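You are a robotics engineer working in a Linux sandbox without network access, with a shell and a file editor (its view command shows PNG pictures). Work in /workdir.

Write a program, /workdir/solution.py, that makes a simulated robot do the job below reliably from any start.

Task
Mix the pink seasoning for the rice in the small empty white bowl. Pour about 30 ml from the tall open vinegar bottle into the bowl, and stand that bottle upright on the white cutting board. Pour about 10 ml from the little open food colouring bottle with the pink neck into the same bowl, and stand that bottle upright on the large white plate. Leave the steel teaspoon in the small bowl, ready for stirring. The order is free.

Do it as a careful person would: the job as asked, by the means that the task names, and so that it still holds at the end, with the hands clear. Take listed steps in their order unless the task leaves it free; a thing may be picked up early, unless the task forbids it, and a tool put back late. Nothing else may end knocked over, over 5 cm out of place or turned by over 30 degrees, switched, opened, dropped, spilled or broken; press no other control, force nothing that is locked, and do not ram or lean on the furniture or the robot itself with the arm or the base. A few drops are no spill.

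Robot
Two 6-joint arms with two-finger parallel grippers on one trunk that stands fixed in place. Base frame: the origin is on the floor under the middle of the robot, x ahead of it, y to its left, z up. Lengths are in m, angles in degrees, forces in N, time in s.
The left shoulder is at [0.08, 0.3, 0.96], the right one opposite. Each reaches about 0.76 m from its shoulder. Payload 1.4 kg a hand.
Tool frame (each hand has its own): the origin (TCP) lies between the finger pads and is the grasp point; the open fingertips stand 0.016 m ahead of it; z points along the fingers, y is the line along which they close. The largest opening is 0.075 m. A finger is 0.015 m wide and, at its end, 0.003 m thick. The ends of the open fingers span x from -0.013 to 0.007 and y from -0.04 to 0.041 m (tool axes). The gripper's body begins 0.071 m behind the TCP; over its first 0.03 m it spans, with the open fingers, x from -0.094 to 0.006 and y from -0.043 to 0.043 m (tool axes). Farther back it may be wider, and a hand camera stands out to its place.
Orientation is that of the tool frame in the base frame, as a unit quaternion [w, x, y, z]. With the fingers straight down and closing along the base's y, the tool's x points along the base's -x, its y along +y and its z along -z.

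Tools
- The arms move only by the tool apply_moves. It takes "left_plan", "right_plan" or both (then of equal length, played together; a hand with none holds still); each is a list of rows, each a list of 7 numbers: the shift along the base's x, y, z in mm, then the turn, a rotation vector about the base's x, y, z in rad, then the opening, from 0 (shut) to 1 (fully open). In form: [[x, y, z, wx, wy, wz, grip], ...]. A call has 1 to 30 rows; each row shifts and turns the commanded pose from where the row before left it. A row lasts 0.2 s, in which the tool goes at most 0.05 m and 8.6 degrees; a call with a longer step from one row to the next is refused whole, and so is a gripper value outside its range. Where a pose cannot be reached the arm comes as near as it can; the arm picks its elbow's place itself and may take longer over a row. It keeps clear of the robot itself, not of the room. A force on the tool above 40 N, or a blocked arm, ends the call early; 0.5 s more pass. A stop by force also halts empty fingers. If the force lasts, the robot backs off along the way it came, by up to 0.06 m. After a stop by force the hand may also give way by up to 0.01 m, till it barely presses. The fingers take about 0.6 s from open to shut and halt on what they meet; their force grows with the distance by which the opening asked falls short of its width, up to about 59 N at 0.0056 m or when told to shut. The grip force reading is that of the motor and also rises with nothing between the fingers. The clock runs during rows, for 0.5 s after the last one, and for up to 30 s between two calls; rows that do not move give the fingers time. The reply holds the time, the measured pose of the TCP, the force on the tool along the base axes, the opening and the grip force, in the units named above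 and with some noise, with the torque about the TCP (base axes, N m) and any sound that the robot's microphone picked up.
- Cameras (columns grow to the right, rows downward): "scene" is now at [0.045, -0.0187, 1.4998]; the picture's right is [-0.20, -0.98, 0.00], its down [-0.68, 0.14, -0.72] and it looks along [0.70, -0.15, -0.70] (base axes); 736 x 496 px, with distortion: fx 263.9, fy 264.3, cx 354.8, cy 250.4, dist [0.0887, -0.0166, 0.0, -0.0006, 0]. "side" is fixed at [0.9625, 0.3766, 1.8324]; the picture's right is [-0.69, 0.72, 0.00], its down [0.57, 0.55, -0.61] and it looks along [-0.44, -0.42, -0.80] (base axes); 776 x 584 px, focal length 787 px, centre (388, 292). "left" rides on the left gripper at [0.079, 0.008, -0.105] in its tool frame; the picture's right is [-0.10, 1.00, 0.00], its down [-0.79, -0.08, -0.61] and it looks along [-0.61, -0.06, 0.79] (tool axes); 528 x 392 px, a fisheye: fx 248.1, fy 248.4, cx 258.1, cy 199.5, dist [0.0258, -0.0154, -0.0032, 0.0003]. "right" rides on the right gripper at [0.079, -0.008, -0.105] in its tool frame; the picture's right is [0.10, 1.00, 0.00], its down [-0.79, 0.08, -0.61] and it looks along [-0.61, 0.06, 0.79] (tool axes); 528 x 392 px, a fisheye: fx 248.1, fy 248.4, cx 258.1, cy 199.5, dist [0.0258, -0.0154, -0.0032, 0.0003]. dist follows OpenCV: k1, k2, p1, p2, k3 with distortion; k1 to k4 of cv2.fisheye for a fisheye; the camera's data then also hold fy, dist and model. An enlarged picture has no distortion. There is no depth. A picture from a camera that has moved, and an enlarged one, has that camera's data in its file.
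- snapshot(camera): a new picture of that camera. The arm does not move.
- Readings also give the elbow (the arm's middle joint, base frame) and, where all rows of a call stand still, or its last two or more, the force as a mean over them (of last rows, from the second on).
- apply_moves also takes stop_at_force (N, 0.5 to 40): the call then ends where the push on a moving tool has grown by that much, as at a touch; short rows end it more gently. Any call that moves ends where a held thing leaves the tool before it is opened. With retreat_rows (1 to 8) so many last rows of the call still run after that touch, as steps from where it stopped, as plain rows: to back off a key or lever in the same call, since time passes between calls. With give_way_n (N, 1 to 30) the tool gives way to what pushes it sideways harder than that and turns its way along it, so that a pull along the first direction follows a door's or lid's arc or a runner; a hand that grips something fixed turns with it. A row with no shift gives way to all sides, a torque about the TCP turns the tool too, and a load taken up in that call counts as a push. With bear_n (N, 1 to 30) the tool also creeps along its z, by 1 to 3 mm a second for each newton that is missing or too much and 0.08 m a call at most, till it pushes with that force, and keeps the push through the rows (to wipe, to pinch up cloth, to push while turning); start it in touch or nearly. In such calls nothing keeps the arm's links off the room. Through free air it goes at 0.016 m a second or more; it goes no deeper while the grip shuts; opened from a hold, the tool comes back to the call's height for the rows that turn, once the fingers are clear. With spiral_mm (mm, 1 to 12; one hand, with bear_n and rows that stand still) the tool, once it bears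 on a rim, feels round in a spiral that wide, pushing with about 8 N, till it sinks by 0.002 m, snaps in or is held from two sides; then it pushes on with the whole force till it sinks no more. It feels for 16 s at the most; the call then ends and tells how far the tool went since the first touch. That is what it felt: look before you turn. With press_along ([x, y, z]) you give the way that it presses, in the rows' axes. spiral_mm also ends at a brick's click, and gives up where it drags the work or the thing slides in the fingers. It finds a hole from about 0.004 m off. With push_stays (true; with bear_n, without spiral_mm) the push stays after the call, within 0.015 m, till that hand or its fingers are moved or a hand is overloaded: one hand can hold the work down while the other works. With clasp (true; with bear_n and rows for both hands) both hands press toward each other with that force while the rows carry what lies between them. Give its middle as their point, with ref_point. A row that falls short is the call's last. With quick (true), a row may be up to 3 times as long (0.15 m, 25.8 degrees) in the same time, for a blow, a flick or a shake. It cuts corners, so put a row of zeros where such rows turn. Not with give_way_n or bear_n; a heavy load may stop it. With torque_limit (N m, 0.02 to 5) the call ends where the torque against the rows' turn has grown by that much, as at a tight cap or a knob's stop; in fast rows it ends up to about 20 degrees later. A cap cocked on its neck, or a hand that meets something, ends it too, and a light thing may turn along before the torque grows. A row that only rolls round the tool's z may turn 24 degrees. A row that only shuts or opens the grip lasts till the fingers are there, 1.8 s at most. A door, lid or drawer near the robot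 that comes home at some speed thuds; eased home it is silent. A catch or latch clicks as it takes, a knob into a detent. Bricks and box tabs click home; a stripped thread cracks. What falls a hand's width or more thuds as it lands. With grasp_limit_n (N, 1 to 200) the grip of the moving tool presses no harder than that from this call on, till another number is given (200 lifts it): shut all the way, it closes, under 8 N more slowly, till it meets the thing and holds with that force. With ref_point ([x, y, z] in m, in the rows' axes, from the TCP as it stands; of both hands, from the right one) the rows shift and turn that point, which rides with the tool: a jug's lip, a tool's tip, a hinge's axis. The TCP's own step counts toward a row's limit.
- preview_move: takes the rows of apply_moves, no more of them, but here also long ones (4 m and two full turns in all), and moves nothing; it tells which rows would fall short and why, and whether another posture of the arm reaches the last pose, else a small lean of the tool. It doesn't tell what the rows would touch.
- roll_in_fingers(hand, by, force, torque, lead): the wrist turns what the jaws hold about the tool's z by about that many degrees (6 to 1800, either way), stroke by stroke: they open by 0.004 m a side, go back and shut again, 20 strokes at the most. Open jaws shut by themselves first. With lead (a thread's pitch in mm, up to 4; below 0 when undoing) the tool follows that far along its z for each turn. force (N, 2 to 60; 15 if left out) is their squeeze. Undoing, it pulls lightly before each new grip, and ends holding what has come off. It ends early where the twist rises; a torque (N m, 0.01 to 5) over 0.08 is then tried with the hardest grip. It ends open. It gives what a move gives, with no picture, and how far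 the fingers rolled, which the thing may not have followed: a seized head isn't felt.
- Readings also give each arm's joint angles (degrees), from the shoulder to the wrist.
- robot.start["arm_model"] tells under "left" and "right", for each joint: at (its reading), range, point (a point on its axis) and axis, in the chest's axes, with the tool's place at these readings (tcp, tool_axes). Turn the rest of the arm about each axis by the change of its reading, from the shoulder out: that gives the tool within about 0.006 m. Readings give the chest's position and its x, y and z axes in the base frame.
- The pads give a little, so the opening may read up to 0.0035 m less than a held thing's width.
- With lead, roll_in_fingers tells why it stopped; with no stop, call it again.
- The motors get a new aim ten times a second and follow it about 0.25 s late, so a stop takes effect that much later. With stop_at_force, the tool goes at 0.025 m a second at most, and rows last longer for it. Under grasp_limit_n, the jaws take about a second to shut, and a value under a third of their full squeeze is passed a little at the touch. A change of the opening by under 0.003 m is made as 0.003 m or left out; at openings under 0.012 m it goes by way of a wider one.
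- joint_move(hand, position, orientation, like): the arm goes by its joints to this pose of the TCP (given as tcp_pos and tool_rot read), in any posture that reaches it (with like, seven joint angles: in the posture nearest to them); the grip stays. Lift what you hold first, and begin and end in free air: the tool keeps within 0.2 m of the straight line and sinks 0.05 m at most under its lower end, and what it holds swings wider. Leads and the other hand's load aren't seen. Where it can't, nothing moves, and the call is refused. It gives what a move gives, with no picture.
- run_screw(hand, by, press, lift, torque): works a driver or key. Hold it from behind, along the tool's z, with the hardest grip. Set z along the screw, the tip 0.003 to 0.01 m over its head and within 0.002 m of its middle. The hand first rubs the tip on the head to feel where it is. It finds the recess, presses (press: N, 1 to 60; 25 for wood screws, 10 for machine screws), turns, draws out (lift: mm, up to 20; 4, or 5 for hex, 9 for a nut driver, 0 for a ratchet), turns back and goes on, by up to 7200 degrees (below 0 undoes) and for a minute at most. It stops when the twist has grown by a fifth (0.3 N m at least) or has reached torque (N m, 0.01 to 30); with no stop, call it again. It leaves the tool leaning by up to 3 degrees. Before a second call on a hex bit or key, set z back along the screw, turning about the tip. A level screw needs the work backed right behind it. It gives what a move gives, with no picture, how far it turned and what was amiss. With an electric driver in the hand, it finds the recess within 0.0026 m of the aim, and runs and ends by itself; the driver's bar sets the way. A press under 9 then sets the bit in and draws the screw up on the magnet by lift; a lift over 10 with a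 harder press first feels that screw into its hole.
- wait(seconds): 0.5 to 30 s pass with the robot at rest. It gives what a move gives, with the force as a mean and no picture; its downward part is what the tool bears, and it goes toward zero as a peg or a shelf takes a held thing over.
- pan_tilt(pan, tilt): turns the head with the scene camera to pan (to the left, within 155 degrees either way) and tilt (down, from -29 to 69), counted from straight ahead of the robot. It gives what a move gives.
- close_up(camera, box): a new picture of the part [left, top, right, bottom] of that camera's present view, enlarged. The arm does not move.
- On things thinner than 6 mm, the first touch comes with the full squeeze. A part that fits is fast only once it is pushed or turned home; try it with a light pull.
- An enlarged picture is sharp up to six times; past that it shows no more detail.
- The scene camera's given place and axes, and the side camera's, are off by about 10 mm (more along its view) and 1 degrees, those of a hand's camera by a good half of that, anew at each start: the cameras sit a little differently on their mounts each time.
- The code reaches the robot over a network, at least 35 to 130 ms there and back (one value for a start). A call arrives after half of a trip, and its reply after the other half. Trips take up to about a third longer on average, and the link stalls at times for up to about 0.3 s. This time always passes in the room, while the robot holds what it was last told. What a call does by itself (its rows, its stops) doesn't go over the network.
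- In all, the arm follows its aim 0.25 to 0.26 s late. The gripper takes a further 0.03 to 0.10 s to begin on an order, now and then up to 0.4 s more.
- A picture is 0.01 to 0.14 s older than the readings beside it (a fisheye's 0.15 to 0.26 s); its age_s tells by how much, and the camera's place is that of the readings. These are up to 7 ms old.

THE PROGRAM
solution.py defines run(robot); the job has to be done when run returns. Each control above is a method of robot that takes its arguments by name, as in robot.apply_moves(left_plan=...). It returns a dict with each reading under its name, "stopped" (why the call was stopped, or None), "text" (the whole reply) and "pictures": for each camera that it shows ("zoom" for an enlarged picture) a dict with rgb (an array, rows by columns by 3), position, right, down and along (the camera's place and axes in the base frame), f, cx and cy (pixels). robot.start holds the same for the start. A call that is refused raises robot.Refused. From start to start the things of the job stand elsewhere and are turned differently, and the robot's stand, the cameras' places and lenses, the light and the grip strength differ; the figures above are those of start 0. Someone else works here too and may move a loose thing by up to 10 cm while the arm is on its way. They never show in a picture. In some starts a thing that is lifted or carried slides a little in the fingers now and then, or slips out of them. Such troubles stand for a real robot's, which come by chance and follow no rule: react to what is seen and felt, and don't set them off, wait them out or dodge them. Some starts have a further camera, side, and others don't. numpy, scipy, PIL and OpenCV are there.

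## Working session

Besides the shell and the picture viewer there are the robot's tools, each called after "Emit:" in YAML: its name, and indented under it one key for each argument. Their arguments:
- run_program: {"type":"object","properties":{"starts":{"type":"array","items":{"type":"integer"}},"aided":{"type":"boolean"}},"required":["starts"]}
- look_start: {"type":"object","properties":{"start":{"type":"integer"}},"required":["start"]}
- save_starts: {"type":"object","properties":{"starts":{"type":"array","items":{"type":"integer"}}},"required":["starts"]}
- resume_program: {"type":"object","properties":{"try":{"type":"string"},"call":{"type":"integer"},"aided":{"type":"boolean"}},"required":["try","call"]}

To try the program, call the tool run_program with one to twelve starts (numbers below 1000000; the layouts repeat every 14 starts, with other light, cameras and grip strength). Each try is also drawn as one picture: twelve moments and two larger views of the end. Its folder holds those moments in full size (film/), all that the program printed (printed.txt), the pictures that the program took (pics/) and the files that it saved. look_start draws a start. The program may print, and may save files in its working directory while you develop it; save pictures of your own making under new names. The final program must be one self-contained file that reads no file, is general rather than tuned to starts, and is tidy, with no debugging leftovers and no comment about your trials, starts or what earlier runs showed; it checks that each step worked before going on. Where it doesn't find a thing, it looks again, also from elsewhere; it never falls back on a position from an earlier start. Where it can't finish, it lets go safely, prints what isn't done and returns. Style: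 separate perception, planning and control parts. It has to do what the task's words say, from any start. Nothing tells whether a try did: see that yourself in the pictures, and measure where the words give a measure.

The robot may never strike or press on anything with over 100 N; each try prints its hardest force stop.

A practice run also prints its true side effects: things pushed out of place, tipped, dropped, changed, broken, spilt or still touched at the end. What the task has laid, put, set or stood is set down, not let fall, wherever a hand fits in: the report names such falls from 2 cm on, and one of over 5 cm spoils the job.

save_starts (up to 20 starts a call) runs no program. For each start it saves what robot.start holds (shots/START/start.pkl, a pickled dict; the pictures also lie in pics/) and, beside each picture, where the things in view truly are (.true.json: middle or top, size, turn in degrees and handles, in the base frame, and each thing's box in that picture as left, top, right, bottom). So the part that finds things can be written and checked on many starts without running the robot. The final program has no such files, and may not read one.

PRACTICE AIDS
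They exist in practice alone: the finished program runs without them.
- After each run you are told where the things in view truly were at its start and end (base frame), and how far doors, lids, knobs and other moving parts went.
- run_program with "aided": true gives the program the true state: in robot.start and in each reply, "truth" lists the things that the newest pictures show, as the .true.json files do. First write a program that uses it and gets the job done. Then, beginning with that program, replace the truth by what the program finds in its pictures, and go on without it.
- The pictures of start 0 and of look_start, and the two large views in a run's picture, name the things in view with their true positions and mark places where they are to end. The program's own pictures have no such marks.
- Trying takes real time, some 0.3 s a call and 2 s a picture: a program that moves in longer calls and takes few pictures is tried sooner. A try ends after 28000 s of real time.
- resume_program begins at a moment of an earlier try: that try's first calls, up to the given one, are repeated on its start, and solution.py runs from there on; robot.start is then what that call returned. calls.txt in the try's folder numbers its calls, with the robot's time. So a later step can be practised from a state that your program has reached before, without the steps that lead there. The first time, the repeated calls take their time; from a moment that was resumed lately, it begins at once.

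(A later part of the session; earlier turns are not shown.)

```bash
cd /workdir/dev; cat parts/20_perception.py
```

```text
# ======================================================================================
# Perception
# ======================================================================================

class View:
    """A picture with its camera: lens data, and the camera's pose (x right, y down, z ahead)."""

    def __init__(self, picture, pose=None):
        self.picture = picture
        self.rgb = np.asarray(picture["rgb"], np.float32)
        self.focal = np.array([picture["f"], picture.get("fy", picture["f"])], float)
        self.centre = np.array([picture["cx"], picture["cy"]], float)
        self.pose = self.given_pose(picture) if pose is None else pose

    @staticmethod
    def given_pose(picture):
        pose = shift(*picture["position"])
        axes = np.array([picture["right"], picture["down"], picture["along"]], float)
        pose[:3, :3] = Rotation.from_matrix(axes.T).as_matrix()
        return pose

    def pixels(self, points):
        local = (points - place(self.pose)) @ self.pose[:3, :3]
        aside, ahead = local[..., :2], local[..., 2:]
        k = self.picture.get("dist")
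        if self.picture.get("model") == "fisheye":
            out = np.maximum(norm(aside, axis=-1, keepdims=True), 1e-9)
            angle = np.arctan2(out, ahead)
            flat = aside / out * angle * np.polyval([*k[::-1], 1], angle ** 2)
        else:
            flat = aside / np.maximum(ahead, 1e-3)
            if k is not None:
                flat = flat * np.polyval([k[4], k[1], k[0], 1], (flat ** 2).sum(-1, keepdims=True))
        return flat * self.focal + self.centre

    def shows(self, pixels):
        return ((pixels > 1) & (pixels < np.subtract(self.rgb.shape[1::-1], 2))).all(-1)

    def sample(self, image, points):
        """The values of an image of this view at the given points of the room."""
        pixels = self.pixels(points)
        return map_coordinates(image, (pixels[..., 1], pixels[..., 0]), order=1, mode="nearest")

    def box_round(self, points):
        """The box round these points, cut to the picture."""
        pixels = self.pixels(points).reshape(-1, 2)
        size = np.array(self.rgb.shape[1::-1])
        low = np.clip(pixels.min(0), 0, size - 24)
        return [int(value) for value in (*low, *np.clip(pixels.max(0), low + 24, size))]


def joined(views, focal=900.0):
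    """One picture from enlarged parts of the same camera's view."""
    corners = np.array([(np.array([(0, 0), view.rgb.shape[1::-1]]) - view.centre) / view.focal for view in views])
    low, high = corners[:, 0].min(0) * focal, corners[:, 1].max(0) * focal
    size = tuple(int(value) for value in high - low)
    total = np.zeros((*size[::-1], 4), np.float32)
    for view in views:
        scale = focal / view.focal
        matrix = np.c_[np.diag(scale), -low - view.centre * scale]
        inside = np.pad(np.ones(np.subtract(view.rgb.shape[:2], 2), np.float32), 1)
        weight = cv2.distanceTransform(inside.astype(np.uint8), cv2.DIST_L1, 3)[..., None]
        total += cv2.warpAffine(np.concatenate([view.rgb * weight, weight], -1), matrix, size)
    rgb = total[..., :3] / np.maximum(total[..., 3:], 1e-3)
    return View({"rgb": rgb, "f": focal, "cx": -low[0], "cy": -low[1]}, views[0].pose)


# ---- general tools: find a shape roughly in a plan view, then fit its lines exactly ----

def brightness(view):
    return np.log(view.rgb.mean(-1) + 10)


def tint(view, absorbed):
    """How much darker one colour channel is than both others: green for pink, blue for yellow."""
    others = np.delete(view.rgb, absorbed, -1).min(-1)
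    return np.log((others + 30) / (view.rgb[..., absorbed] + 30))


def best_of(matches):
    return max(matches, key=lambda match: match[0])


def blurred(image, cells):
    return cv2.GaussianBlur(image, (0, 0), cells)


class PlanView:
    """What a camera sees on one level, laid out as a map of a part of the counter."""

    def __init__(self, view, z, area, margin, cell):
        self.cell = cell
        x, y = (np.arange(low - margin, high + margin, cell) for low, high in area.T)
        self.points = np.stack(np.broadcast_arrays(x[:, None], y, z), -1)
        self.searched = ((self.points[..., :2] >= area[0]) & (self.points[..., :2] <= area[1])).all(-1)
        self.pixels = view.pixels(self.points).astype(np.float32)
        self.inside = view.shows(self.pixels)

    def of(self, image):
        return cv2.remap(image, self.pixels, None, cv2.INTER_LINEAR, borderMode=cv2.BORDER_REPLICATE)

    def best_match(self, evidence, parts, turns=(0,)):
        """The score and pose at which the weakest part of a shape fits best.

        A part is two sets of points: where there should be evidence, and where there should not.
        """
        half = int(max(norm(points, axis=1).max() for part in parts for points in part) / self.cell) + 2
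        evidence = evidence.astype(np.float32)
        best = -np.inf, None
        for angle in turns:
            score = np.where(self.searched, np.inf, -1)
            for part in parts:
                kernel = np.zeros((2 * half + 1,) * 2, np.float32)
                for points, sign in zip(part, (1, -1)):
                    cells = np.rint(carry(turn(Z, angle), points)[:, :2] / self.cell).astype(int) + half
                    np.add.at(kernel, tuple(cells.T), sign / len(points))
                score = np.minimum(score, cv2.filter2D(evidence, -1, kernel, borderType=cv2.BORDER_CONSTANT))
            index = np.unravel_index(score.argmax(), score.shape)
            if score[index] > best[0]:
                best = score[index], shift(*self.points[index][:2], COUNTER) @ turn(Z, angle)
        return best


@dataclass
class Lines:
    """Lines on a thing, in its frame: points and their directions.

    With a width they are stripes brighter than both sides; without, edges brighter on the left.
    """
    points: np.ndarray
    directions: np.ndarray
    width: float = 0.0
    contrast: float = 0.02

    @staticmethod
    def arcs(radius, z, degrees, *look):
        return Lines(circle(radius, z, degrees), circle(1, 0, degrees + 90), *look)


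def trace(view, image, lines, pose, reach):
    """Looks across each point of the lines: where the line truly is, its normal, and if it was found."""
    points = carry(pose, lines.points)
    pixels = view.pixels(points)
    along = view.pixels(points + 1e-4 * lines.directions @ pose[:3, :3].T) - pixels
    scale = norm(view.pixels(points + 1e-4 * view.pose[:3, 1]) - pixels, axis=-1, keepdims=True) / 1e-4
    normals = along[:, ::-1] * [-1, 1] / norm(along, axis=-1, keepdims=True) * scale
    step = 0.0002
    side = max(int(lines.width / step), 4)
    offsets = np.arange(-int(reach / step) - side, int(reach / step) + side + 1) * step
    across = pixels[:, None] + normals[:, None] * offsets[:, None]
    values = map_coordinates(image, (across[..., 1], across[..., 0]), order=1, mode="nearest")
    values = gaussian_filter1d(values, side / 3, axis=1)
    before, middle, after = values[:, :-2 * side], values[:, side:-side], values[:, 2 * side:]
    response = middle - np.maximum(before, after) if lines.width else before - after
    offsets = offsets[side:-side]
    best = (response * (1 - 0.4 * (offsets / reach) ** 2)).argmax(1)
    near = np.abs(offsets - offsets[best, None]) < side * step
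    peak = np.maximum(response - 0.6 * response[np.arange(len(best)), best, None], 0) * near + 1e-12
    offset = (peak * offsets).sum(1) / peak.sum(1)
    found = (response[np.arange(len(best)), best] > lines.contrast) & view.shows(pixels)
    return pixels + normals * offset[:, None], normals / scale ** 2, found


def nudged(pose, change):
    """The pose shifted (m) and turned (degrees) in its own frame."""
    return pose @ stepped(np.eye(4), change[:3], np.radians(change[3:]))


def robust_fit(misses, values, noise, outlier):
    """Values that make the misses small. Each value is expected within about 1 of zero."""
    unit = np.eye(len(values))
    for _ in range(6):
        miss = misses(values)
        slopes = np.array([(misses(values + 1e-4 * step) - miss) / 1e-4 for step in unit])
        weighted = slopes / (1 + (miss / outlier) ** 2) ** 2 / noise ** 2
        values = values - np.linalg.solve(weighted @ slopes.T + unit, weighted @ miss + values)
    return values


def fit_lines(view, image, lines_at, start, spread, reaches, expected=None):
    """Fits a thing's pose to its lines. Gives the pose and, line by line, which points were seen.

    The spread tells how far each of the six freedoms may plausibly lie from the expected pose.
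    """
    expected = start if expected is None else expected
    move, spin = step_between(np.eye(4), inv(expected) @ start)
    spread = np.asarray(spread, float)
    change = np.r_[move, np.degrees(spin)] / np.maximum(spread, 1e-9) * (spread > 0)
    for reach in reaches:
        pose = nudged(expected, change * spread)
        traces = [(lines.points, *trace(view, image, lines, pose, reach)) for lines in lines_at(pose)]
        points, targets, normals, found = (np.concatenate(column) for column in zip(*traces))

        def misses(values):
            pixels = view.pixels(carry(nudged(expected, values * spread), points))
            return ((pixels - targets) * normals).sum(-1) * found

        change = robust_fit(misses, change, 0.0004, reach / 2)
    seen = found & (np.abs(misses(change)) < reaches[-1] / 2)
    return nudged(expected, change * spread), np.split(seen, np.cumsum([len(part[0]) for part in traces])[:-1])


# ---- the things, as the scene camera sees them ----

WORK_AREA = np.array([(0.30, -0.55), (0.80, 0.55)])

ROUND = np.arange(0, 360, 10)


def area_round(pose, reach):
    return place(pose)[:2] + np.array([[-reach], [reach]])


def rim_lines(radius, z):
    return Lines.arcs(radius, z, np.arange(0, 360, 4.0))


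def board_lines():
    x, y = BOARD_SIZE / 2
    part = np.linspace(-0.85, 0.85, 24)
    sides = [(turn(Z, angle), out, long) for angle, out, long in ((0, x, y), (90, y, x), (180, x, y), (270, y, x))]
    points = [carry(side, place(shift(out, part * long, BOARD_TOP))) for side, out, long in sides]
    return Lines(np.concatenate(points), np.repeat([side[:3, 1] for side, _, _ in sides], len(part), 0))


OUTLINES = {"bowl": rim_lines(BOWL_RADIUS, BOWL_RIM), "plate": rim_lines(PLATE_RADIUS, PLATE_RIM),
            "board": board_lines()}


def whiteness(view, name):
    """What sets a white thing off from its ground; the bowl is a little blue as well."""
    blue = np.log((view.rgb[..., 2] + 10) / (view.rgb[..., 0] + 10))
    return brightness(view) + 2 * blue * (name == "bowl")


def find_outline(view, name, area):
    """The board, plate or bowl, by its outline. The camera's distance is not taken for exact."""
    lines, light = OUTLINES[name], whiteness(view, name)
    size, height = norm(lines.points[0, :2]), lines.points[0, 2]
    matches = []
    for nearer in (-0.012, 0.006, 0.024):
        plan = PlanView(view, COUNTER + height + nearer, area, size + 0.05, 0.001 + size / 45)
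        relief = blurred(plan.of(light), 0.8) - blurred(plan.of(light), 3)
        inward = np.cross([0, 0, 1], lines.directions) * 1.5 * plan.cell
        score, pose = plan.best_match(np.tanh(relief / 0.025), [(lines.points + inward, lines.points - inward)],
                                      np.arange(-90, 90, 2.5) if name == "board" else (0,))
        matches.append((score, shift(z=nearer) @ pose))
    pose, seen = fit_lines(view, light, lambda _: [lines], best_of(matches)[1], (0.03, 0.03, 0.02, 0, 0, 10),
                           (4 * plan.cell, 0.006))
    eye, sight = place(view.pose), place(pose @ shift(z=height)) - place(view.pose)
    middle = eye + sight * (COUNTER + height - eye[2]) / sight[2]
    return np.mean(seen), shift(*middle[:2], COUNTER) @ turn(Z, heading(pose[:3, 0]))


def find_ring(view, bottle, area, foot):
    """An upright bottle with its foot at the given height, by its neck ring."""
    radius, height = bottle.ring
    plan = PlanView(view, foot + height, area, 0.03, 0.001)
    colour = blurred(plan.of(tint(view, bottle.absorbs)), 0.8)
    thin = cv2.morphologyEx(colour, cv2.MORPH_TOPHAT, np.ones((9, 9), np.uint8))
    beside = np.r_[circle(radius - 0.006, 0, ROUND), circle(radius + 0.006, 0, ROUND)]
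    score, pose = plan.best_match(np.tanh(thin / 0.2), [(circle(radius, 0, ROUND), beside)])
    return score, shift(z=foot - COUNTER) @ pose


def find_cap(view, bottle, area, hidden):
    plan = PlanView(view, COUNTER + 0.012, area, 0.035, 0.002)
    colour = np.tanh(np.maximum(plan.of(tint(view, bottle.absorbs)), 0) / 0.4) * (plan.of(hidden) == 0)
    top = np.r_[circle(0.4 * bottle.mouth, 0, ROUND), circle(bottle.mouth, 0, ROUND)]
    return plan.best_match(colour, [(top, circle(bottle.mouth + 0.016, 0, ROUND))])


def spoon_parts():
    """Both flanks of the scoop, the handle and its end, about the middle of the spoon."""
    x, y = grid(np.arange(-0.016, SPOON_LENGTH + 0.018, 0.001), np.arange(-0.03, 0.0301, 0.001))
    scoop = (np.hypot((x - 0.022) / 0.022, y / 0.0145) - 1) * 0.0145
    handle = np.hypot(x - np.clip(x, 0.04, SPOON_LENGTH - 0.003), y) - 0.003
    clear = (np.minimum(scoop, handle) > 0.006) & (np.minimum(scoop, handle) < 0.014)
    parts = [((scoop < 0) & (side * y > 0.005), clear & (x < 0.065)) for side in (1, -1)]
    parts += [((handle < 0) & (x > 0.05), clear & (x > 0.05)),
              ((handle < 0) & (x > 0.11), clear & (x > SPOON_LENGTH))]
    points = place(shift(x - SPOON_LENGTH / 2, y))
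    return [(points[on], points[off]) for on, off in parts]


def covered(view, things):
    """Where in the picture these things are."""
    mask = np.zeros(view.rgb.shape[:2], np.uint8)
    for name in things:
        points = (OUTLINES[name].points * 1.05 if name == "board" else
                  np.concatenate([circle(r + thickness + 0.002, z, ROUND) for _, z, r, thickness in BULK[name]]))
        pixels = np.clip(view.pixels(carry(things[name], points)), -4000, 4000)
        cv2.fillConvexPoly(mask, cv2.convexHull(pixels.astype(np.int32)), 1)
    return mask


def find_spoon(view, area, hidden, turns=range(0, 360, 6)):
    """The spoon on the counter, by its glints and dark reflections on the even grey ground."""
    plan = PlanView(view, COUNTER + 0.006, area, SPOON_LENGTH / 2 + 0.02, 0.0015)
    light = plan.of(blurred(brightness(view), 0.5))
    glitter = np.sqrt(blurred((blurred(light, 0.5) - blurred(light, 1.6)) ** 2, 1))
    ground = np.log(cv2.medianBlur(plan.of(view.rgb).astype(np.uint8), 31) + 10.0)
    ground -= np.median(ground[plan.searched & plan.inside], 0)
    bare = (np.ptp(ground, axis=-1) < 0.1) & (ground.mean(-1) > -0.6) & (plan.of(hidden) == 0) & plan.inside
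    glitter /= np.clip(5 * np.median(glitter[plan.searched]), 0.015, 0.04)
    score, pose = plan.best_match(np.where(bare, np.tanh(glitter), 0.35), spoon_parts(), turns)
    return score, pose @ shift(-SPOON_LENGTH / 2)


def refit_outline(view, name, pose, free=False):
    """How much of an outline is seen close to a pose, and where exactly.

    If free, distance and tilt are fitted too, which takes out the camera's own error.
    """
    spread = (0.02, 0.02, 0.02, 0.7, 0.7, 0) if free else (0.005, 0.005, 0.001, 0, 0, 1)
    pose, seen = fit_lines(view, whiteness(view, name), lambda _: [OUTLINES[name]], pose, spread,
                           (0.006, 0.003, 0.0015 if name == "bowl" else 0.003))
    return np.mean(seen), pose


def spoon_leans_in(view, bowl):
    """How clearly a handle is seen to rise from within the bowl and over its rim."""
    light = brightness(view)
    per_mm = 0.001 * view.focal[0] / norm(place(bowl) - place(view.pose))
    relief = np.abs(blurred(light, 0.3 * per_mm) - blurred(light, 1.2 * per_mm))
    evidence = np.tanh(blurred(relief, 0.6 * per_mm) / 0.025)
    toward, aside = grid(np.arange(0, 360, 2), np.arange(-0.03, 0.031, 0.002))
    poses = bowl @ turn(Z, toward) @ shift(-0.02, aside, BOWL_FLOOR + 0.008) @ turn(Y, -35)
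    score = np.inf
    for along in (np.arange(0.055, 0.085, 0.003), np.arange(0.1, 0.13, 0.003)):
        on, left, right = (view.sample(evidence, carry(poses, place(shift(along, y)))) for y in (0, 0.009, -0.009))
        score = np.minimum(score, (on - (left + right) / 2).mean(-1))
    return score.max()


def volume_up_to(radius):
    r = np.linspace(0, radius, 200)
    return 1e6 * np.pi * (r[1:] ** 2 * np.diff(np.interp(r, *BOWL_INSIDE.T))).sum()


def pool_volume(view, bowl):
    """The liquid in the bowl, from how far it reaches up the far and side walls. None if unclear."""
    angles = heading(place(bowl) - place(view.pose)) + np.arange(-110, 111, 4)
    radii = np.arange(0.01, BOWL_INSIDE[-1, 0], 0.0001)
    walls = circle(radii, np.interp(radii, *BOWL_INSIDE.T), angles[:, None])
    green = gaussian_filter1d(view.sample(view.rgb[..., 1], carry(bowl, walls)), 2, axis=1)
    profile = np.median(green, 0)
    rise = (profile[15:] - profile[:-15]) / np.percentile(profile, 90)
    if rise.max() < 0.06:
        return 0.0
    near = np.abs(radii - radii[rise.argmax() + 7]) < 0.004
    shores = []
    for line in green[:, near]:
        steepest = (line[10:] - line[:-10]).argmax() + 5
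        wet, dry = line[:steepest].min(), line[steepest:steepest + 30].max()
        shores.append(radii[near][steepest + np.argmax(line[steepest:] > 0.2 * wet + 0.8 * dry)])
    across = circle(1, 0, angles)[:, :2]

    def misses(values):
        return np.median(shores) + 0.01 * values[0] + 0.0005 * across @ values[1:] - shores

    values = robust_fit(misses, np.zeros(3), 0.001, 0.0015)
    if (np.abs(misses(values)) < 0.001).mean() < 0.4:
        return None
    return volume_up_to(np.median(shores) + 0.01 * values[0])


# ---- the things, as a hand camera sees them; poses are in the tool frame ----

def fingertips(views):
    """Pixels of both fingertips in each of two pictures that differ only in the opening."""
    first, second = (blurred(brightness(view), 1) for view in views)
    change = first - second - np.median(first - second)
    tips = []
    for darker in (-change, change):
        mask = (darker > 0.3 * np.percentile(darker, 98)).astype(np.uint8)
        mask = cv2.morphologyEx(mask, cv2.MORPH_OPEN, np.ones((3, 3), np.uint8))
        _, labels, stats, _ = cv2.connectedComponentsWithStats(mask)
        parts = sorted((top, k) for k, (_, top, _, _, size) in enumerate(stats) if k and size > mask.size / 300)
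        tips += sorted((np.nonzero(labels[top:top + 5] == k)[1].mean(), top) for top, k in parts[:2])
    return np.array(tips, float)


def camera_mount(views, widths, nominal):
    """Where the camera truly sits on the hand, from where it sees the fingertips. None if unclear."""
    seen = fingertips(views)
    tips = np.array([(0.006, side * (width / 2 + 0.0017), 0.0155) for width in widths for side in (-1, 1)])
    spread = np.array([0.007, 0.007, 0.007, 0.7, 0.7, 0.7])
    if seen.shape != (4, 2):
        return None

    def misses(values):
        return (View(views[0].picture, nudged(nominal, values * spread)).pixels(tips) - seen).ravel()

    values = robust_fit(misses, np.zeros(6), 1.0, 100)
    return nudged(nominal, values * spread) if np.abs(misses(values)).max() < 3 and norm(values) < 5 else None


def fingers_in(view, opening):
    """Where in the picture the fingers are."""
    mask = np.zeros(view.rgb.shape[:2], np.uint8)
    x, out, z = np.array([(0.008, -0.002, 0.018), (0.008, 0.006, 0.018), (0.008, -0.002, -0.05),
                          (0.008, 0.03, -0.05), (-0.09, -0.002, -0.05), (-0.05, -0.002, -0.03)]).T
    for side in (1, -1):
        pixels = view.pixels(place(shift(x, side * (opening / 2 + out), z)))
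        cv2.fillConvexPoly(mask, cv2.convexHull(pixels.astype(np.int32)), 1)
    return mask


def bottle_lines(bottle, eye, pose):
    """Arcs of the label's two stripes and the neck ring, and the stripes' ends at the outline.

    They are given about the middle of the upper stripe, which is near where the bottle is gripped.
    Where the palm may hide the near side of the ring, its far side is taken.
    """
    local = carry(inv(pose), eye[None])[0]
    low, ring = np.subtract((bottle.stripes[0], bottle.ring[1]), bottle.stripes[1])
    span = np.degrees(np.arccos(min(bottle.radius / norm(local[:2]), 0.9))) * np.array([-1, 1])
    facing = heading(local) + np.linspace(*(0.85 * span), 24)
    sight = place(pose @ shift(z=ring)) - eye
    behind_palm = sight[0] < 0 and eye[2] - sight[2] * eye[0] / sight[0] < -0.045
    arcs = [Lines.arcs(radius, z, degrees, 0.003, 0.03) for radius, z, degrees in (
        (bottle.radius, low, facing), (bottle.radius, 0, facing), (bottle.ring[0], ring, facing + 180 * behind_palm))]
    ends = [Lines(circle(bottle.radius - 0.0014, z, heading(local) + span), np.array([(0, 0, 1), (0, 0, -1)]))
            for z in (low, 0)]
    return arcs + 4 * ends


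def find_bottle(view, bottle, expected, held):
    """How well a bottle's two clearest arcs are seen near where it is expected, and its pose."""
    expected, eye = expected @ shift(z=bottle.stripes[1]), place(view.pose)
    per_mm = 0.001 * view.focal[0] / norm(place(expected) - eye)
    colour = blurred(tint(view, bottle.absorbs), 0.5 * per_mm)
    thin = cv2.morphologyEx(colour, cv2.MORPH_TOPHAT, np.ones((int(9 * per_mm) | 1,) * 2, np.uint8))
    evidence = blurred(np.tanh(np.maximum(thin - 0.02, 0) / 0.08), 0.8 * per_mm)
    if held:
        x, z, pitch = grid(np.arange(-0.021, 0.022, 0.003), np.arange(-0.05, 0.051, 0.002), np.arange(-36, 37, 2))
        changes, spread = shift(x, 0, z) @ turn(Y, pitch), (0.012, 0.003, 0.03, 2, 15, 0)
    else:
        x, y, z, roll = grid(np.arange(-0.04, 0.041, 0.008), np.arange(-0.052, 0.053, 0.004),
                             np.arange(-0.044, 0.045, 0.002), (-4, 0, 4))
        changes, spread = shift(x, y, z) @ turn(X, roll), (0.03, 0.03, 0.03, 3, 3, 0)
    score = np.exp(-(norm(place(changes), axis=-1) / 0.1) ** 2 - (tilt(changes) / 80) ** 2)
    for lines, floor in zip(bottle_lines(bottle, eye, expected), (0.1, 0.1, 0.4)):
        on, over, under = (carry(expected @ changes, lines.points[1::3] + (0, 0, up)) for up in (0, 0.004, -0.004))
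        line = view.sample(evidence, on) - np.maximum(view.sample(evidence, over), view.sample(evidence, under))
        score *= floor + np.where(view.shows(view.pixels(on)), np.maximum(line, 0), 0.15).mean(-1)
    fits, ends = [], place(shift(z=np.array([-0.4, 0.4]) * bottle.height))
    for _ in range(8):
        start = changes[score.argmax()]
        score[norm(carry(changes, ends) - carry(start, ends), axis=-1).max(-1) < 0.008] = 0
        pose, seen = fit_lines(view, colour, lambda pose: bottle_lines(bottle, eye, pose), expected @ start, spread,
                               (0.004, 0.003, 0.002, 0.0015), expected)
        arcs = np.mean(seen[:3], 1)
        fits.append((arcs.sum() + np.median(arcs) + 0.5 * np.mean(seen[3:]), np.median(arcs), pose))
    _, seen, pose = best_of(fits)
    return seen, pose @ shift(z=-bottle.stripes[1])


# ---- the cameras ----

CLEAR = {"board": 0.72, "plate": 0.7, "bowl": 0.72, "vinegar": 0.4, "colouring": 0.34,
         "pink cap": 0.36, "yellow cap": 0.36, "spoon": 0.45}  # scores from which a thing counts as seen
HEAD_POSES = ((0, 48), (16, 52), (-16, 52), (0, 42))


class Scene:
    """Where the things are, as the scene camera sees them."""

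    def __init__(self, link):
        self.link = link
        self.things = {}
        self.offsets = {hand: np.eye(4) for hand in HANDS}  # from this camera's places to each hand's
        self.wide = self.exact_bowl = None

    def turn_head(self, pan, down):
        self.link.call("pan_tilt", pan=pan, tilt=down)
        self.wide, self.exact_bowl = View(self.link.snapshot("scene")), None

    def for_hand(self, hand):
        return {name: self.offsets[hand] @ pose for name, pose in self.things.items()}

    def agree(self, hand, name, pose):
        """Takes in that a hand's camera finds the thing at this pose."""
        self.offsets[hand] = shift(*(place(pose) - place(self.things[name]))[:2])

    def support(self, pose):
        """What a bottle at this place stands on, and at which height."""
        if apart(pose, self.things["plate"]) < PLATE_FLAT:
            return "plate", COUNTER + PLATE_TOP
        if on_board(self.things["board"], place(pose)[None], 0.02)[0]:
            return "board", COUNTER + BOARD_TOP
        return "counter", COUNTER

    def enlarge(self, points):
        return View(self.link.close_up("scene", self.wide.box_round(points)))

    def overview(self):
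        halves = [[(0.31, a, COUNTER), (0.31, b, COUNTER), (0.96, a, COUNTER), (0.96, b, COUNTER),
                   (0.82, b, COUNTER + 0.22)] for a, b in ((0.52, -0.02), (0.02, -0.52))]
        return joined([self.enlarge(np.array(corners)) for corners in halves])

    def find(self, view, name, area):
        if name in OUTLINES:
            return find_outline(view, name, area + [(0, 0), (0.1 * (name == "board"), 0)])
        if name in BOTTLES:
            pose = find_ring(view, BOTTLES[name], area, COUNTER)[1]
            foot = self.support(pose)[1] if {"plate", "board"} <= self.things.keys() else COUNTER
            return find_ring(view, BOTTLES[name], area_round(pose, 0.02), foot)
        over = ("bowl", *BOTTLES) if name in CAPS else CLEAR.keys() - {"spoon"}
        hidden = covered(view, {other: self.things[other] for other in over if other in self.things})
        return find_cap(view, CAPS[name], area, hidden) if name in CAPS else find_spoon(view, area, hidden)

    def update(self, view, names, area=WORK_AREA):
        """Finds the named things anew. Gives those that are not seen."""
        unseen = []
        for name in names:
            score, pose = self.find(view, name, area)
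            if score > CLEAR[name]:
                self.things[name] = pose
            else:
                unseen.append(name)
        return unseen

    def view_of(self, name):
        size = norm(OUTLINES[name].points[:, :2], axis=1).max() + 0.025
        return self.enlarge(carry(self.things[name], circle(size, np.array([[0], [0.06]]), ROUND)))

    def check_unmoved(self, name):
        """Makes sure that the board, plate or bowl is still in its place; a part of it may be hidden."""
        seen, pose = refit_outline(self.view_of(name), name, self.things[name], free=True)
        if seen < 0.35 or apart(pose, self.things[name]) > 0.025:
            raise Setback(f"the {name} is not seen where it was")

    def bowl_in_full_view(self):
        view = self.view_of("bowl")
        seen, self.exact_bowl = refit_outline(view, "bowl", self.things["bowl"], free=True)
        if seen < 0.6:
            raise Setback("the bowl is not in clear view")
        return view

    def pool(self):
        """How much liquid is in the bowl, which has been seen in full view and must not have moved."""
        view = self.view_of("bowl")
        seen, bowl = refit_outline(view, "bowl", self.exact_bowl)
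        if seen < 0.3 or apart(bowl, self.exact_bowl) > 0.005:
            raise Setback("the bowl is not seen where it was")
        return pool_volume(view, bowl)

    def spoon_in_bowl(self):
        self.bowl_in_full_view()
        view = self.enlarge(carry(self.exact_bowl, circle(0.11, np.array([[0], [0.1]]), ROUND)))
        return spoon_leans_in(view, self.exact_bowl) > 0.33


class HandCamera:
    """The camera on an arm's hand."""

    def __init__(self, link, arm):
        self.link, self.arm = link, arm
        picture = link.snapshot(arm.hand)
        self.wide = View(picture, inv(arm.reading()) @ View.given_pose(picture))

    def look(self, points=None):
        """A view in the tool frame: enlarged round the points, if they fill only a part of it."""
        box = None if points is None else self.wide.box_round(points)
        if box is None or box[3] - box[1] > 290:
            return View(self.link.snapshot(self.arm.hand), self.wide.pose)
        return View(self.link.close_up(self.arm.hand, box), self.wide.pose)

    def look_at_fingertips(self):
        return self.look(place(shift(*grid((-0.03, 0.03), (-0.065, 0.065), (-0.01, 0.03)))))

    def calibrate(self, views, widths):
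        mount = camera_mount(views, widths, self.wide.pose)
        self.wide.pose = self.wide.pose if mount is None else mount
        return mount is not None

    def room_view(self):
        """A view in the base frame, and where the fingers are in it."""
        view = self.look()
        return View(view.picture, self.arm.pose() @ view.pose), fingers_in(view, self.arm.width())

    def bottle(self, bottle, expected, held, margin=0.02):
        """The bottle's pose in the tool frame."""
        for extra in (margin, margin + 0.018):
            side = bottle.radius + extra
            frame = place(shift(0, *grid((-side, side), (bottle.stripes[0] - extra, bottle.ring[1] + extra))))
            seen, pose = find_bottle(self.look(carry(expected, frame)), bottle, expected, held)
            if seen > 0.55:
                return pose
        raise Setback(f"the {self.arm.hand} hand's camera does not find the {bottle.name} bottle")

    def spoon(self, expected):
        """The pose of the spoon on the counter, in the base frame."""
        view, hidden = self.room_view()
        score, pose = find_spoon(view, area_round(expected @ shift(SPOON_LENGTH / 2), 0.04), hidden,
                                 heading(expected[:3, 0]) + np.arange(-18, 19, 2))
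        if score < 0.32:
            raise Setback("the spoon is not where it was")
        return pose
```

```bash
cd /workdir/dev; cat parts/30_planning.py
```

```text
# ======================================================================================
# Planning
# ======================================================================================

HEADINGS = np.arange(-180, 180, 7.5)
APPROACH_SLOPE = 32          # the hand comes down on a bottle this steeply
STATIONS = (0.13, 0.11, 0.06, 0.0)  # where it stops and looks on the way in
HOVER = 0.03                 # a held bottle starts and ends its travel this high
POUR_REST, POUR_START, POUR_END = 60, 72, 95
EXTRA_CARRY = 2.0            # cost of standing a bottle down and taking it up once more
SPOON_HOVER = 0.06


@dataclass
class Load:
    """A thing in the hand, with its pose in the tool frame."""
    name: str
    hold: np.ndarray
    width: float
    opening: float  # how far the fingers open to take or leave it
    cost: float = 0.0

    def tool_for(self, pose):
        return pose @ inv(self.hold)


@dataclass
class Pour:
    """A way to tip a bottle about its lip. Its fields may be arrays of candidates."""
    bottle: Bottle
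    bowl: np.ndarray
    toward: float   # heading of the mouth
    twist: float    # 0 with the hand on top of the bottle
    above: float    # height of the lip over the rim
    dx: float       # the lip's offset from the middle of the bowl
    dy: float

    def lip(self):
        return (shift(*place(self.bowl)) @ shift(self.dx, self.dy) @ turn(Z, self.toward)
                @ shift(-0.004, 0, BOWL_RIM + self.above))

    def pose(self, angle):
        lift = self.bottle.height * np.maximum(np.cos(np.radians(angle)) - 0.17, 0)
        return (self.lip() @ shift(z=lift) @ turn(Y, angle)
                @ shift(-self.bottle.mouth, 0, -self.bottle.height) @ turn(Z, self.twist))


def bottle_loads(bottle):
    return [Load(bottle.name, inv(shift(beyond, 0, height) @ turn(Y, pitch) @ LEVEL_TOOL),
                 2 * bottle.radius, min(2 * bottle.radius + 0.028, OPENING), cost)
            for beyond, height, pitch, cost in bottle.grips]


def centred(hold, bottle):
    """The pose that a bottle takes when the fingers shut on it."""
    middle = hold @ shift(z=bottle.stripes[1])
    axis = middle[:3, 2]
    return stepped(middle, [0, -middle[1, 3], 0], np.cross(axis, axis * [1, 0, 1])) @ shift(z=-bottle.stripes[1])


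def slip_between(a, b):
    """How far a thing has slid (m) and turned (degrees) in the fingers from one hold to another."""
    return norm(place(inv(a)) - place(inv(b))), tilt(inv(a) @ b)


def has_slipped(planned, hold):
    """Tells whether a hold has changed so much that what was planned for it is void."""
    slid, turned = slip_between(planned, hold)
    return slid > 0.006 or turned > 4


def is_secure(hold, bottle):
    beyond, _, height = place(inv(hold))
    return beyond > -0.014 and abs(height - bottle.grips[0][1]) < 0.016 + 0.05 * bottle.height


def stand_off(stand, distance):
    """The frame of a standing bottle, drawn back along the way that the hand comes in."""
    slope = np.radians(APPROACH_SLOPE)
    return stand @ shift(-np.cos(slope) * distance, 0, np.sin(slope) * distance)


def park_pose(hand):
    outward = turn(Z, 60 if hand == "left" else -60)
    return shift(*SHOULDER[hand]) @ outward @ shift(0.38, 0, 0.22) @ turn(Y, 12) @ LEVEL_TOOL


def cheapest(cost):
    index = np.unravel_index(np.argmin(cost), cost.shape)
    return cost[index], index


class Planner:
    """Chooses poses and routes for one hand among the things, whose poses it is given."""

    def __init__(self, hand, things, eye):
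        self.hand, self.things, self.eye = hand, things, eye

    def without(self, *names):
        return Planner(self.hand, {k: v for k, v in self.things.items() if k not in names}, self.eye)

    # ---- costs ----

    def arm_balls(self, joints, opening):
        parts = (FOREARM_BALLS, WRIST_BALLS, hand_balls(opening))
        centres = [carry(pose, balls[:, :3]) for pose, balls in zip(links(self.hand, joints), parts)]
        return np.concatenate(centres, -2), np.concatenate(parts)[:, 3]

    def gap_to_things(self, centres, radii):
        x, y, z = np.moveaxis(centres.astype(np.float32), -1, 0)
        gap = np.full(x.shape, np.inf, np.float32)
        for name in self.things.keys() & BULK.keys():
            for along, height, ring, thickness in BULK[name]:
                cx, cy, cz = place(self.things[name] @ shift(along, 0, height)).tolist()
                out = np.sqrt((x - cx) ** 2 + (y - cy) ** 2) - ring
                np.minimum(gap, np.sqrt(out ** 2 + (z - cz) ** 2) - thickness, out=gap)
        return (gap - radii).min(-1)

    def gap_to_counter(self, centres, radii):
        ground = COUNTER + BOARD_TOP * on_board(self.things["board"], centres, -0.01)
        return (centres[..., 2] - ground - radii).min(-1)

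    @staticmethod
    def load_balls(load, tools):
        balls = np.array([(x, 0, z, thickness) for x, z, _, thickness in BULK[load.name]])
        return carry(tools @ load.hold, balls[:, :3]), balls[:, 3]

    @staticmethod
    def tightness(gap, scale, least=0.0):
        return np.where(gap > least, 3 * np.exp(-np.maximum(gap, 0) / scale), np.inf)

    def cost(self, tools, opening, load=None, low_tips=False):
        """Cost of ways (..., step, 4, 4): it grows near obstacles and joint limits."""
        joints, room = joints_for(self.hand, tools)
        cost = self.tightness(room.min(-1), 7, least=2)
        able = np.isfinite(cost)
        if able.any():
            centres, radii = self.arm_balls(joints[able], opening)
            gap = self.gap_to_things(centres, radii)
            if load:
                gap = np.minimum(gap, self.gap_to_things(*self.load_balls(load, tools[able])))
            solid = radii > (0.0085 if low_tips else 0)
            under = self.gap_to_counter(centres[..., solid, :], radii[solid])
            cost[able] += (self.tightness(gap.min(-1), 0.012, least=0.002)
                           + self.tightness(under.min(-1), 0.006))
        return cost

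    # ---- bottles ----

    def stands(self, load, spots):
        """Poses (spot, heading) in which the hand takes or leaves a bottle, and their costs."""
        stands = shift(*np.transpose(spots))[:, None] @ turn(Z, HEADINGS)
        free = self.without(load.name)
        way_in = stand_off(stands[..., None, :, :], np.array([0, 0.03, 0.06, 0.095, STATIONS[0]]))
        way_up = shift(z=HOVER) @ stands[..., None, :, :]
        cost = free.cost(load.tool_for(np.concatenate([way_in, way_up], -3)), load.opening)
        aslant = (HEADINGS - heading(spots - SHOULDER[self.hand])[:, None] + 180) % 360 - 180
        return stands, cost + 0.3 * (aslant / 60) ** 2

    def pick(self, load):
        stands, cost = self.stands(load, place(self.things[load.name])[None])
        cost, index = cheapest(cost)
        return cost + load.cost, stands[index]

    def goal_spots(self, bottle):
        """Spots on the bottle's board or plate, and what each costs for being off the middle."""
        if bottle.goal == "board":
            x, y = grid(np.arange(-0.07, 0.071, 0.014), np.arange(-0.1, 0.101, 0.025))
            spare, top = BOARD_SIZE[0] / 2 - np.abs(x) - bottle.radius - 0.015, BOARD_TOP
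        else:
            x, y = grid(*[np.arange(-0.024, 0.025, 0.008)] * 2)
            spare, top = PLATE_FLAT - np.hypot(x, y) - bottle.radius, PLATE_TOP
        spots = carry(self.things[bottle.goal], np.stack([x, y, top + 0 * x], -1))
        cost = self.tightness(spare, 0.012, least=0.015) + (np.hypot(x, y) / 0.12) ** 2
        return spots[np.isfinite(cost)], cost[np.isfinite(cost)]

    def put(self, bottle, load):
        spots, edge = self.goal_spots(bottle)
        stands, cost = self.stands(load, spots)
        crowd = self.without(bottle.name, bottle.goal).gap_to_things(spots[:, None], bottle.radius)
        cost, index = cheapest(cost + (edge + self.tightness(crowd, 0.012, least=0.015))[:, None])
        return cost, stands[index]

    def put_for(self, other, bottle, load):
        """A free spot on the counter from which the other hand can take the bottle on."""
        x, y = grid(np.arange(0.43, 0.65, 0.03), np.arange(-0.2, 0.3, 0.03))
        spots = np.stack([x, y, COUNTER + 0 * x], -1)
        gap = self.without(bottle.name).gap_to_things(spots[:, None] + [0, 0, 0.01], bottle.radius)
        free = (gap > 0.025) & ~on_board(self.things["board"], spots, -bottle.radius - 0.02)
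        for name, radius in (("plate", PLATE_RADIUS), ("bowl", BOWL_RADIUS)):
            free &= apart(shift(x, y), self.things[name]) > radius + bottle.radius + 0.025
        if not free.any():
            return np.inf, None
        stands, cost = self.stands(load, spots[free])
        onward = other.stands(bottle_loads(bottle)[0], spots[free])[1].min(-1)
        cost, index = cheapest(cost + onward[:, None])
        return cost, stands[index]

    def pour(self, bottle, load):
        """A pour that keeps the hand off the bowl and the stream, and the pool in sight."""
        toward, twist, above, nearer = grid(HEADINGS, np.arange(-70, 71, 10),
                                            (0.03, 0.038, 0.046, 0.056), (0, 0.015))
        dx, dy, _ = circle(nearer, 0, heading(SHOULDER[self.hand] - place(self.things["bowl"]))).T
        choices = toward, twist, above, dx, dy
        pours = Pour(bottle, self.things["bowl"], *(values[:, None] for values in choices))
        tools = load.tool_for(pours.pose(np.array([POUR_REST, POUR_START, 80, 88, POUR_END])))
        cost = self.without(load.name).cost(tools, load.width, load)
        able = np.flatnonzero(np.isfinite(cost))
        cost[able] += self.tightness(self.gap_to_stream(bottle, load, twist[able]), 0.004, least=0.006)
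        cost[able] += self.pool_hidden(tools[able, 0], load) ** 2
        cost += 40 * (above - 0.03) + 50 * nearer + (twist / 70) ** 4
        cost, index = cheapest(cost)
        return cost, Pour(bottle, self.things["bowl"], *(values[index] for values in choices))

    @staticmethod
    def gap_to_stream(bottle, load, twist):
        """How far beside the stream the edge of the lower finger passes the bottle's mouth."""
        edge = carry(inv(load.hold), FINGER_EDGE)
        beyond_axis = np.interp(bottle.height, edge[:, 2], edge[:, 0])
        angle = np.radians(np.abs(twist))
        return bottle.radius * np.cos(angle) - beyond_axis * np.sin(angle)

    def rest(self, pour, load):
        """Where the bottle waits between pours, tipped back: an offset that leaves the pool in full view."""
        dx, dy, up = grid(*[np.arange(-0.06, 0.061, 0.015)] * 2, (0, 0.02, 0.04))
        rests = shift(dx, dy, up) @ pour.pose(POUR_REST)
        halfway = shift(dx / 2, dy / 2, up / 2) @ pour.pose((POUR_REST + POUR_START) / 2)
        tools = load.tool_for(np.stack([rests, halfway], 1))
        cost = self.without(load.name).cost(tools, load.width, load)
        cost += 6 * self.pool_hidden(tools[:, 0], load) + 200 * (dx ** 2 + dy ** 2 + up ** 2)
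        return np.array([dx, dy, up])[:, np.argmin(cost)]

    def pool_hidden(self, tools, load):
        """The part of the pool's edge that arm and bottle hide from the scene camera."""
        arm = self.arm_balls(joints_for(self.hand, tools)[0], load.width)
        held = self.load_balls(load, tools)
        centres, radii = np.concatenate([arm[0], held[0]], -2), np.concatenate([arm[1], held[1]])
        bowl = place(self.things["bowl"])
        sights = bowl + circle(0.038, 0.017, heading(bowl - self.eye) + np.arange(-110, 111, 10)) - self.eye
        offsets = centres - self.eye
        along = offsets @ (sights / norm(sights, axis=-1, keepdims=True)).T
        aside = (offsets ** 2).sum(-1, keepdims=True) - along ** 2
        return (aside < (radii[:, None] + 0.004) ** 2).any(-2).mean(-1)

    # ---- spoon ----

    def lay(self, load):
        """The spoon's pose in the bowl: scoop on the floor, handle just over the rim."""
        toward, slope, roll = grid(HEADINGS, (41, 46, 52, 58), np.arange(-45, 46, 15))
        poses = (shift(*place(self.things["bowl"])) @ turn(Z, toward) @ shift(-0.014, 0, BOWL_FLOOR + 0.004)
                 @ turn(Y, -slope) @ turn(X, roll) @ shift(z=-0.008))
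        tools = load.tool_for(shift(z=np.array([0, 0.03, SPOON_HOVER])) @ poses[:, None])
        cost = self.without("spoon").cost(tools, 0.02) + (slope - 40) * 0.04 + (roll / 40) ** 2
        cost, index = cheapest(cost)
        return cost, poses[index]

    def take_spoon(self):
        """A grip on the handle, fingertips on the counter, with which the spoon can be laid."""
        options = []
        for along, toward, pitch in zip(*grid((0.072, 0.095, 0.112), (0, 180), np.arange(46, 111, 8))):
            lean = np.arange(-30, 31, 6)
            grips = (shift(along) @ turn(X, lean) @ turn(Z, toward) @ turn(Y, pitch) @ LEVEL_TOOL
                     @ shift(z=-0.016))
            tools = shift(z=np.array([0, 0.03, SPOON_HOVER])) @ (self.things["spoon"] @ grips)[:, None]
            for opening, narrow in ((0.036, 0), (0.024, 1.5)):
                cost, index = cheapest(self.without("spoon").cost(tools, opening, low_tips=True) + (lean / 12) ** 2)
                cost += narrow + ((pitch - 80) / 50) ** 2 + ((along - 0.095) / 0.018) ** 2
                options.append((cost, Load("spoon", inv(grips[index]), 0.008, opening)))
        best = np.inf, None
        for cost, load in sorted(options, key=lambda option: option[0]):
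            if cost < best[0]:
                best = min(best, (cost + self.lay(load)[0], load), key=lambda option: option[0])
        return best

    def lookouts(self):
        """Poses from which the hand's camera looks down on the counter, the easiest first."""
        x, y = grid((0.46, 0.58), np.arange(-0.3, 0.31, 0.15))
        toward, pitch, height = grid(HEADINGS, (75, 90), (0.12, 0.17))
        tools = (shift(x, y, COUNTER)[:, None] @ turn(Z, toward) @ shift(0.03, 0, height)
                 @ turn(Y, pitch) @ LEVEL_TOOL)
        cost = self.cost(tools[:, :, None], OPENING)
        return [tools[k, cost[k].argmin()] for k in np.argsort(cost.min(1)) if cost[k].min() < 2]

    # ---- travel ----

    def route(self, start, goal, opening, load=None, most_tilt=180):
        """Joint angles from start to goal, by way of poses above them and nearer the shoulder."""
        up, back = grid((0, 0.04, 0.08, 0.13, 0.19), (0, 0.08, 0.16))
        ends, vias = [], []
        for end in (start, goal):
            inward = circle(-back, up, heading(place(end) - SHOULDER[self.hand]))
            joints, room = joints_for(self.hand, shift(*inward.T) @ end)
            ends.append(joints[0])
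            vias.append(joints[room > min(room[0], 3) - 1e-6])
        first, second = grid(range(len(vias[0])), range(len(vias[1])))
        corners = np.stack(np.broadcast_arrays(ends[0], vias[0][first], vias[1][second], ends[1]), 1)
        legs = [corners[:, [k]] + (corners[:, [k + 1]] - corners[:, [k]]) * np.linspace(0, 1, count)[:, None]
                for k, count in enumerate((6, 24, 6))]
        joints = np.concatenate(legs, 1)
        free = self.without(load.name) if load else self
        centres, radii = free.arm_balls(joints, opening)
        tools = links(self.hand, joints)[2]
        gap = np.minimum(free.gap_to_things(centres, radii), free.gap_to_counter(centres, radii))
        cost = np.abs(np.diff(corners, axis=1)).max(-1).sum(-1) / 100
        if load:
            held = self.load_balls(load, tools)
            gap = np.minimum(gap, np.minimum(free.gap_to_things(*held), free.gap_to_counter(*held)))
            cost += np.maximum(tilt(tools @ load.hold).max(-1) - most_tilt, 0) * 0.1
        least = min(gap[0, 0], gap[0, -1], 0.008) - 0.004
        cost += 3 * self.tightness(gap.min(-1), 0.015, least) + 6 * np.exp(-np.maximum(gap, 0) / 0.02).mean(-1)
        cost, index = cheapest(cost)
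        if not np.isfinite(cost):
            raise Setback(f"no free way for the {self.hand} arm")
        return corners[index]


@dataclass
class Errand:
    """One grip on a bottle: which hand takes it, how, and whether that hand is to pour."""
    cost: float
    hand: str
    load: Load
    stand: np.ndarray
    pours: bool


def plan_errand(planners, bottle, to_pour):
    """The next grip on a bottle. Where one hand cannot do all, it passes the bottle on."""
    options = []
    for hand, planner in planners.items():
        for load in bottle_loads(bottle):
            rest = min(planner.put(bottle, load)[0], 2 * EXTRA_CARRY if to_pour else np.inf)
            rest += planner.pour(bottle, load)[0] if to_pour else 0
            options.append((hand, load, *planner.pick(load), rest))
    errands = []
    for hand, load, cost, stand, rest in options:
        passed_on = 2 * EXTRA_CARRY + min(option[-1] for option in options if option[0] != hand)
        errands.append(Errand(cost + min(rest, passed_on), hand, load, stand, to_pour and rest <= passed_on))
    return min(errands, key=lambda errand: errand.cost)


class Dosing:
    """Chooses the tilt of each short pour from what the pour before has yielded."""
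    DRAINED = 0.6  # the part of the liquid above the lip that runs out in one go

    def __init__(self, bottle):
        self.bottle = bottle
        self.before, self.poured = None, 0.0
        self.angle = POUR_START

    @property
    def done(self):
        return self.poured > 0.93 * self.bottle.dose

    def note(self, volume):
        """Takes in the bowl's content."""
        self.before = volume if self.before is None else self.before
        gain, self.poured = max(volume - self.before - self.poured, 0), volume - self.before
        wanted = min(0.7 * (self.bottle.dose - self.poured), 0.35 * self.bottle.dose)
        self.angle += (gain + (wanted - gain) / self.DRAINED) / self.bottle.yield_per_degree

    def back_off(self, degrees):
        """The tilt is no longer sure by this much."""
        self.angle = max(self.angle - degrees, POUR_START)
```

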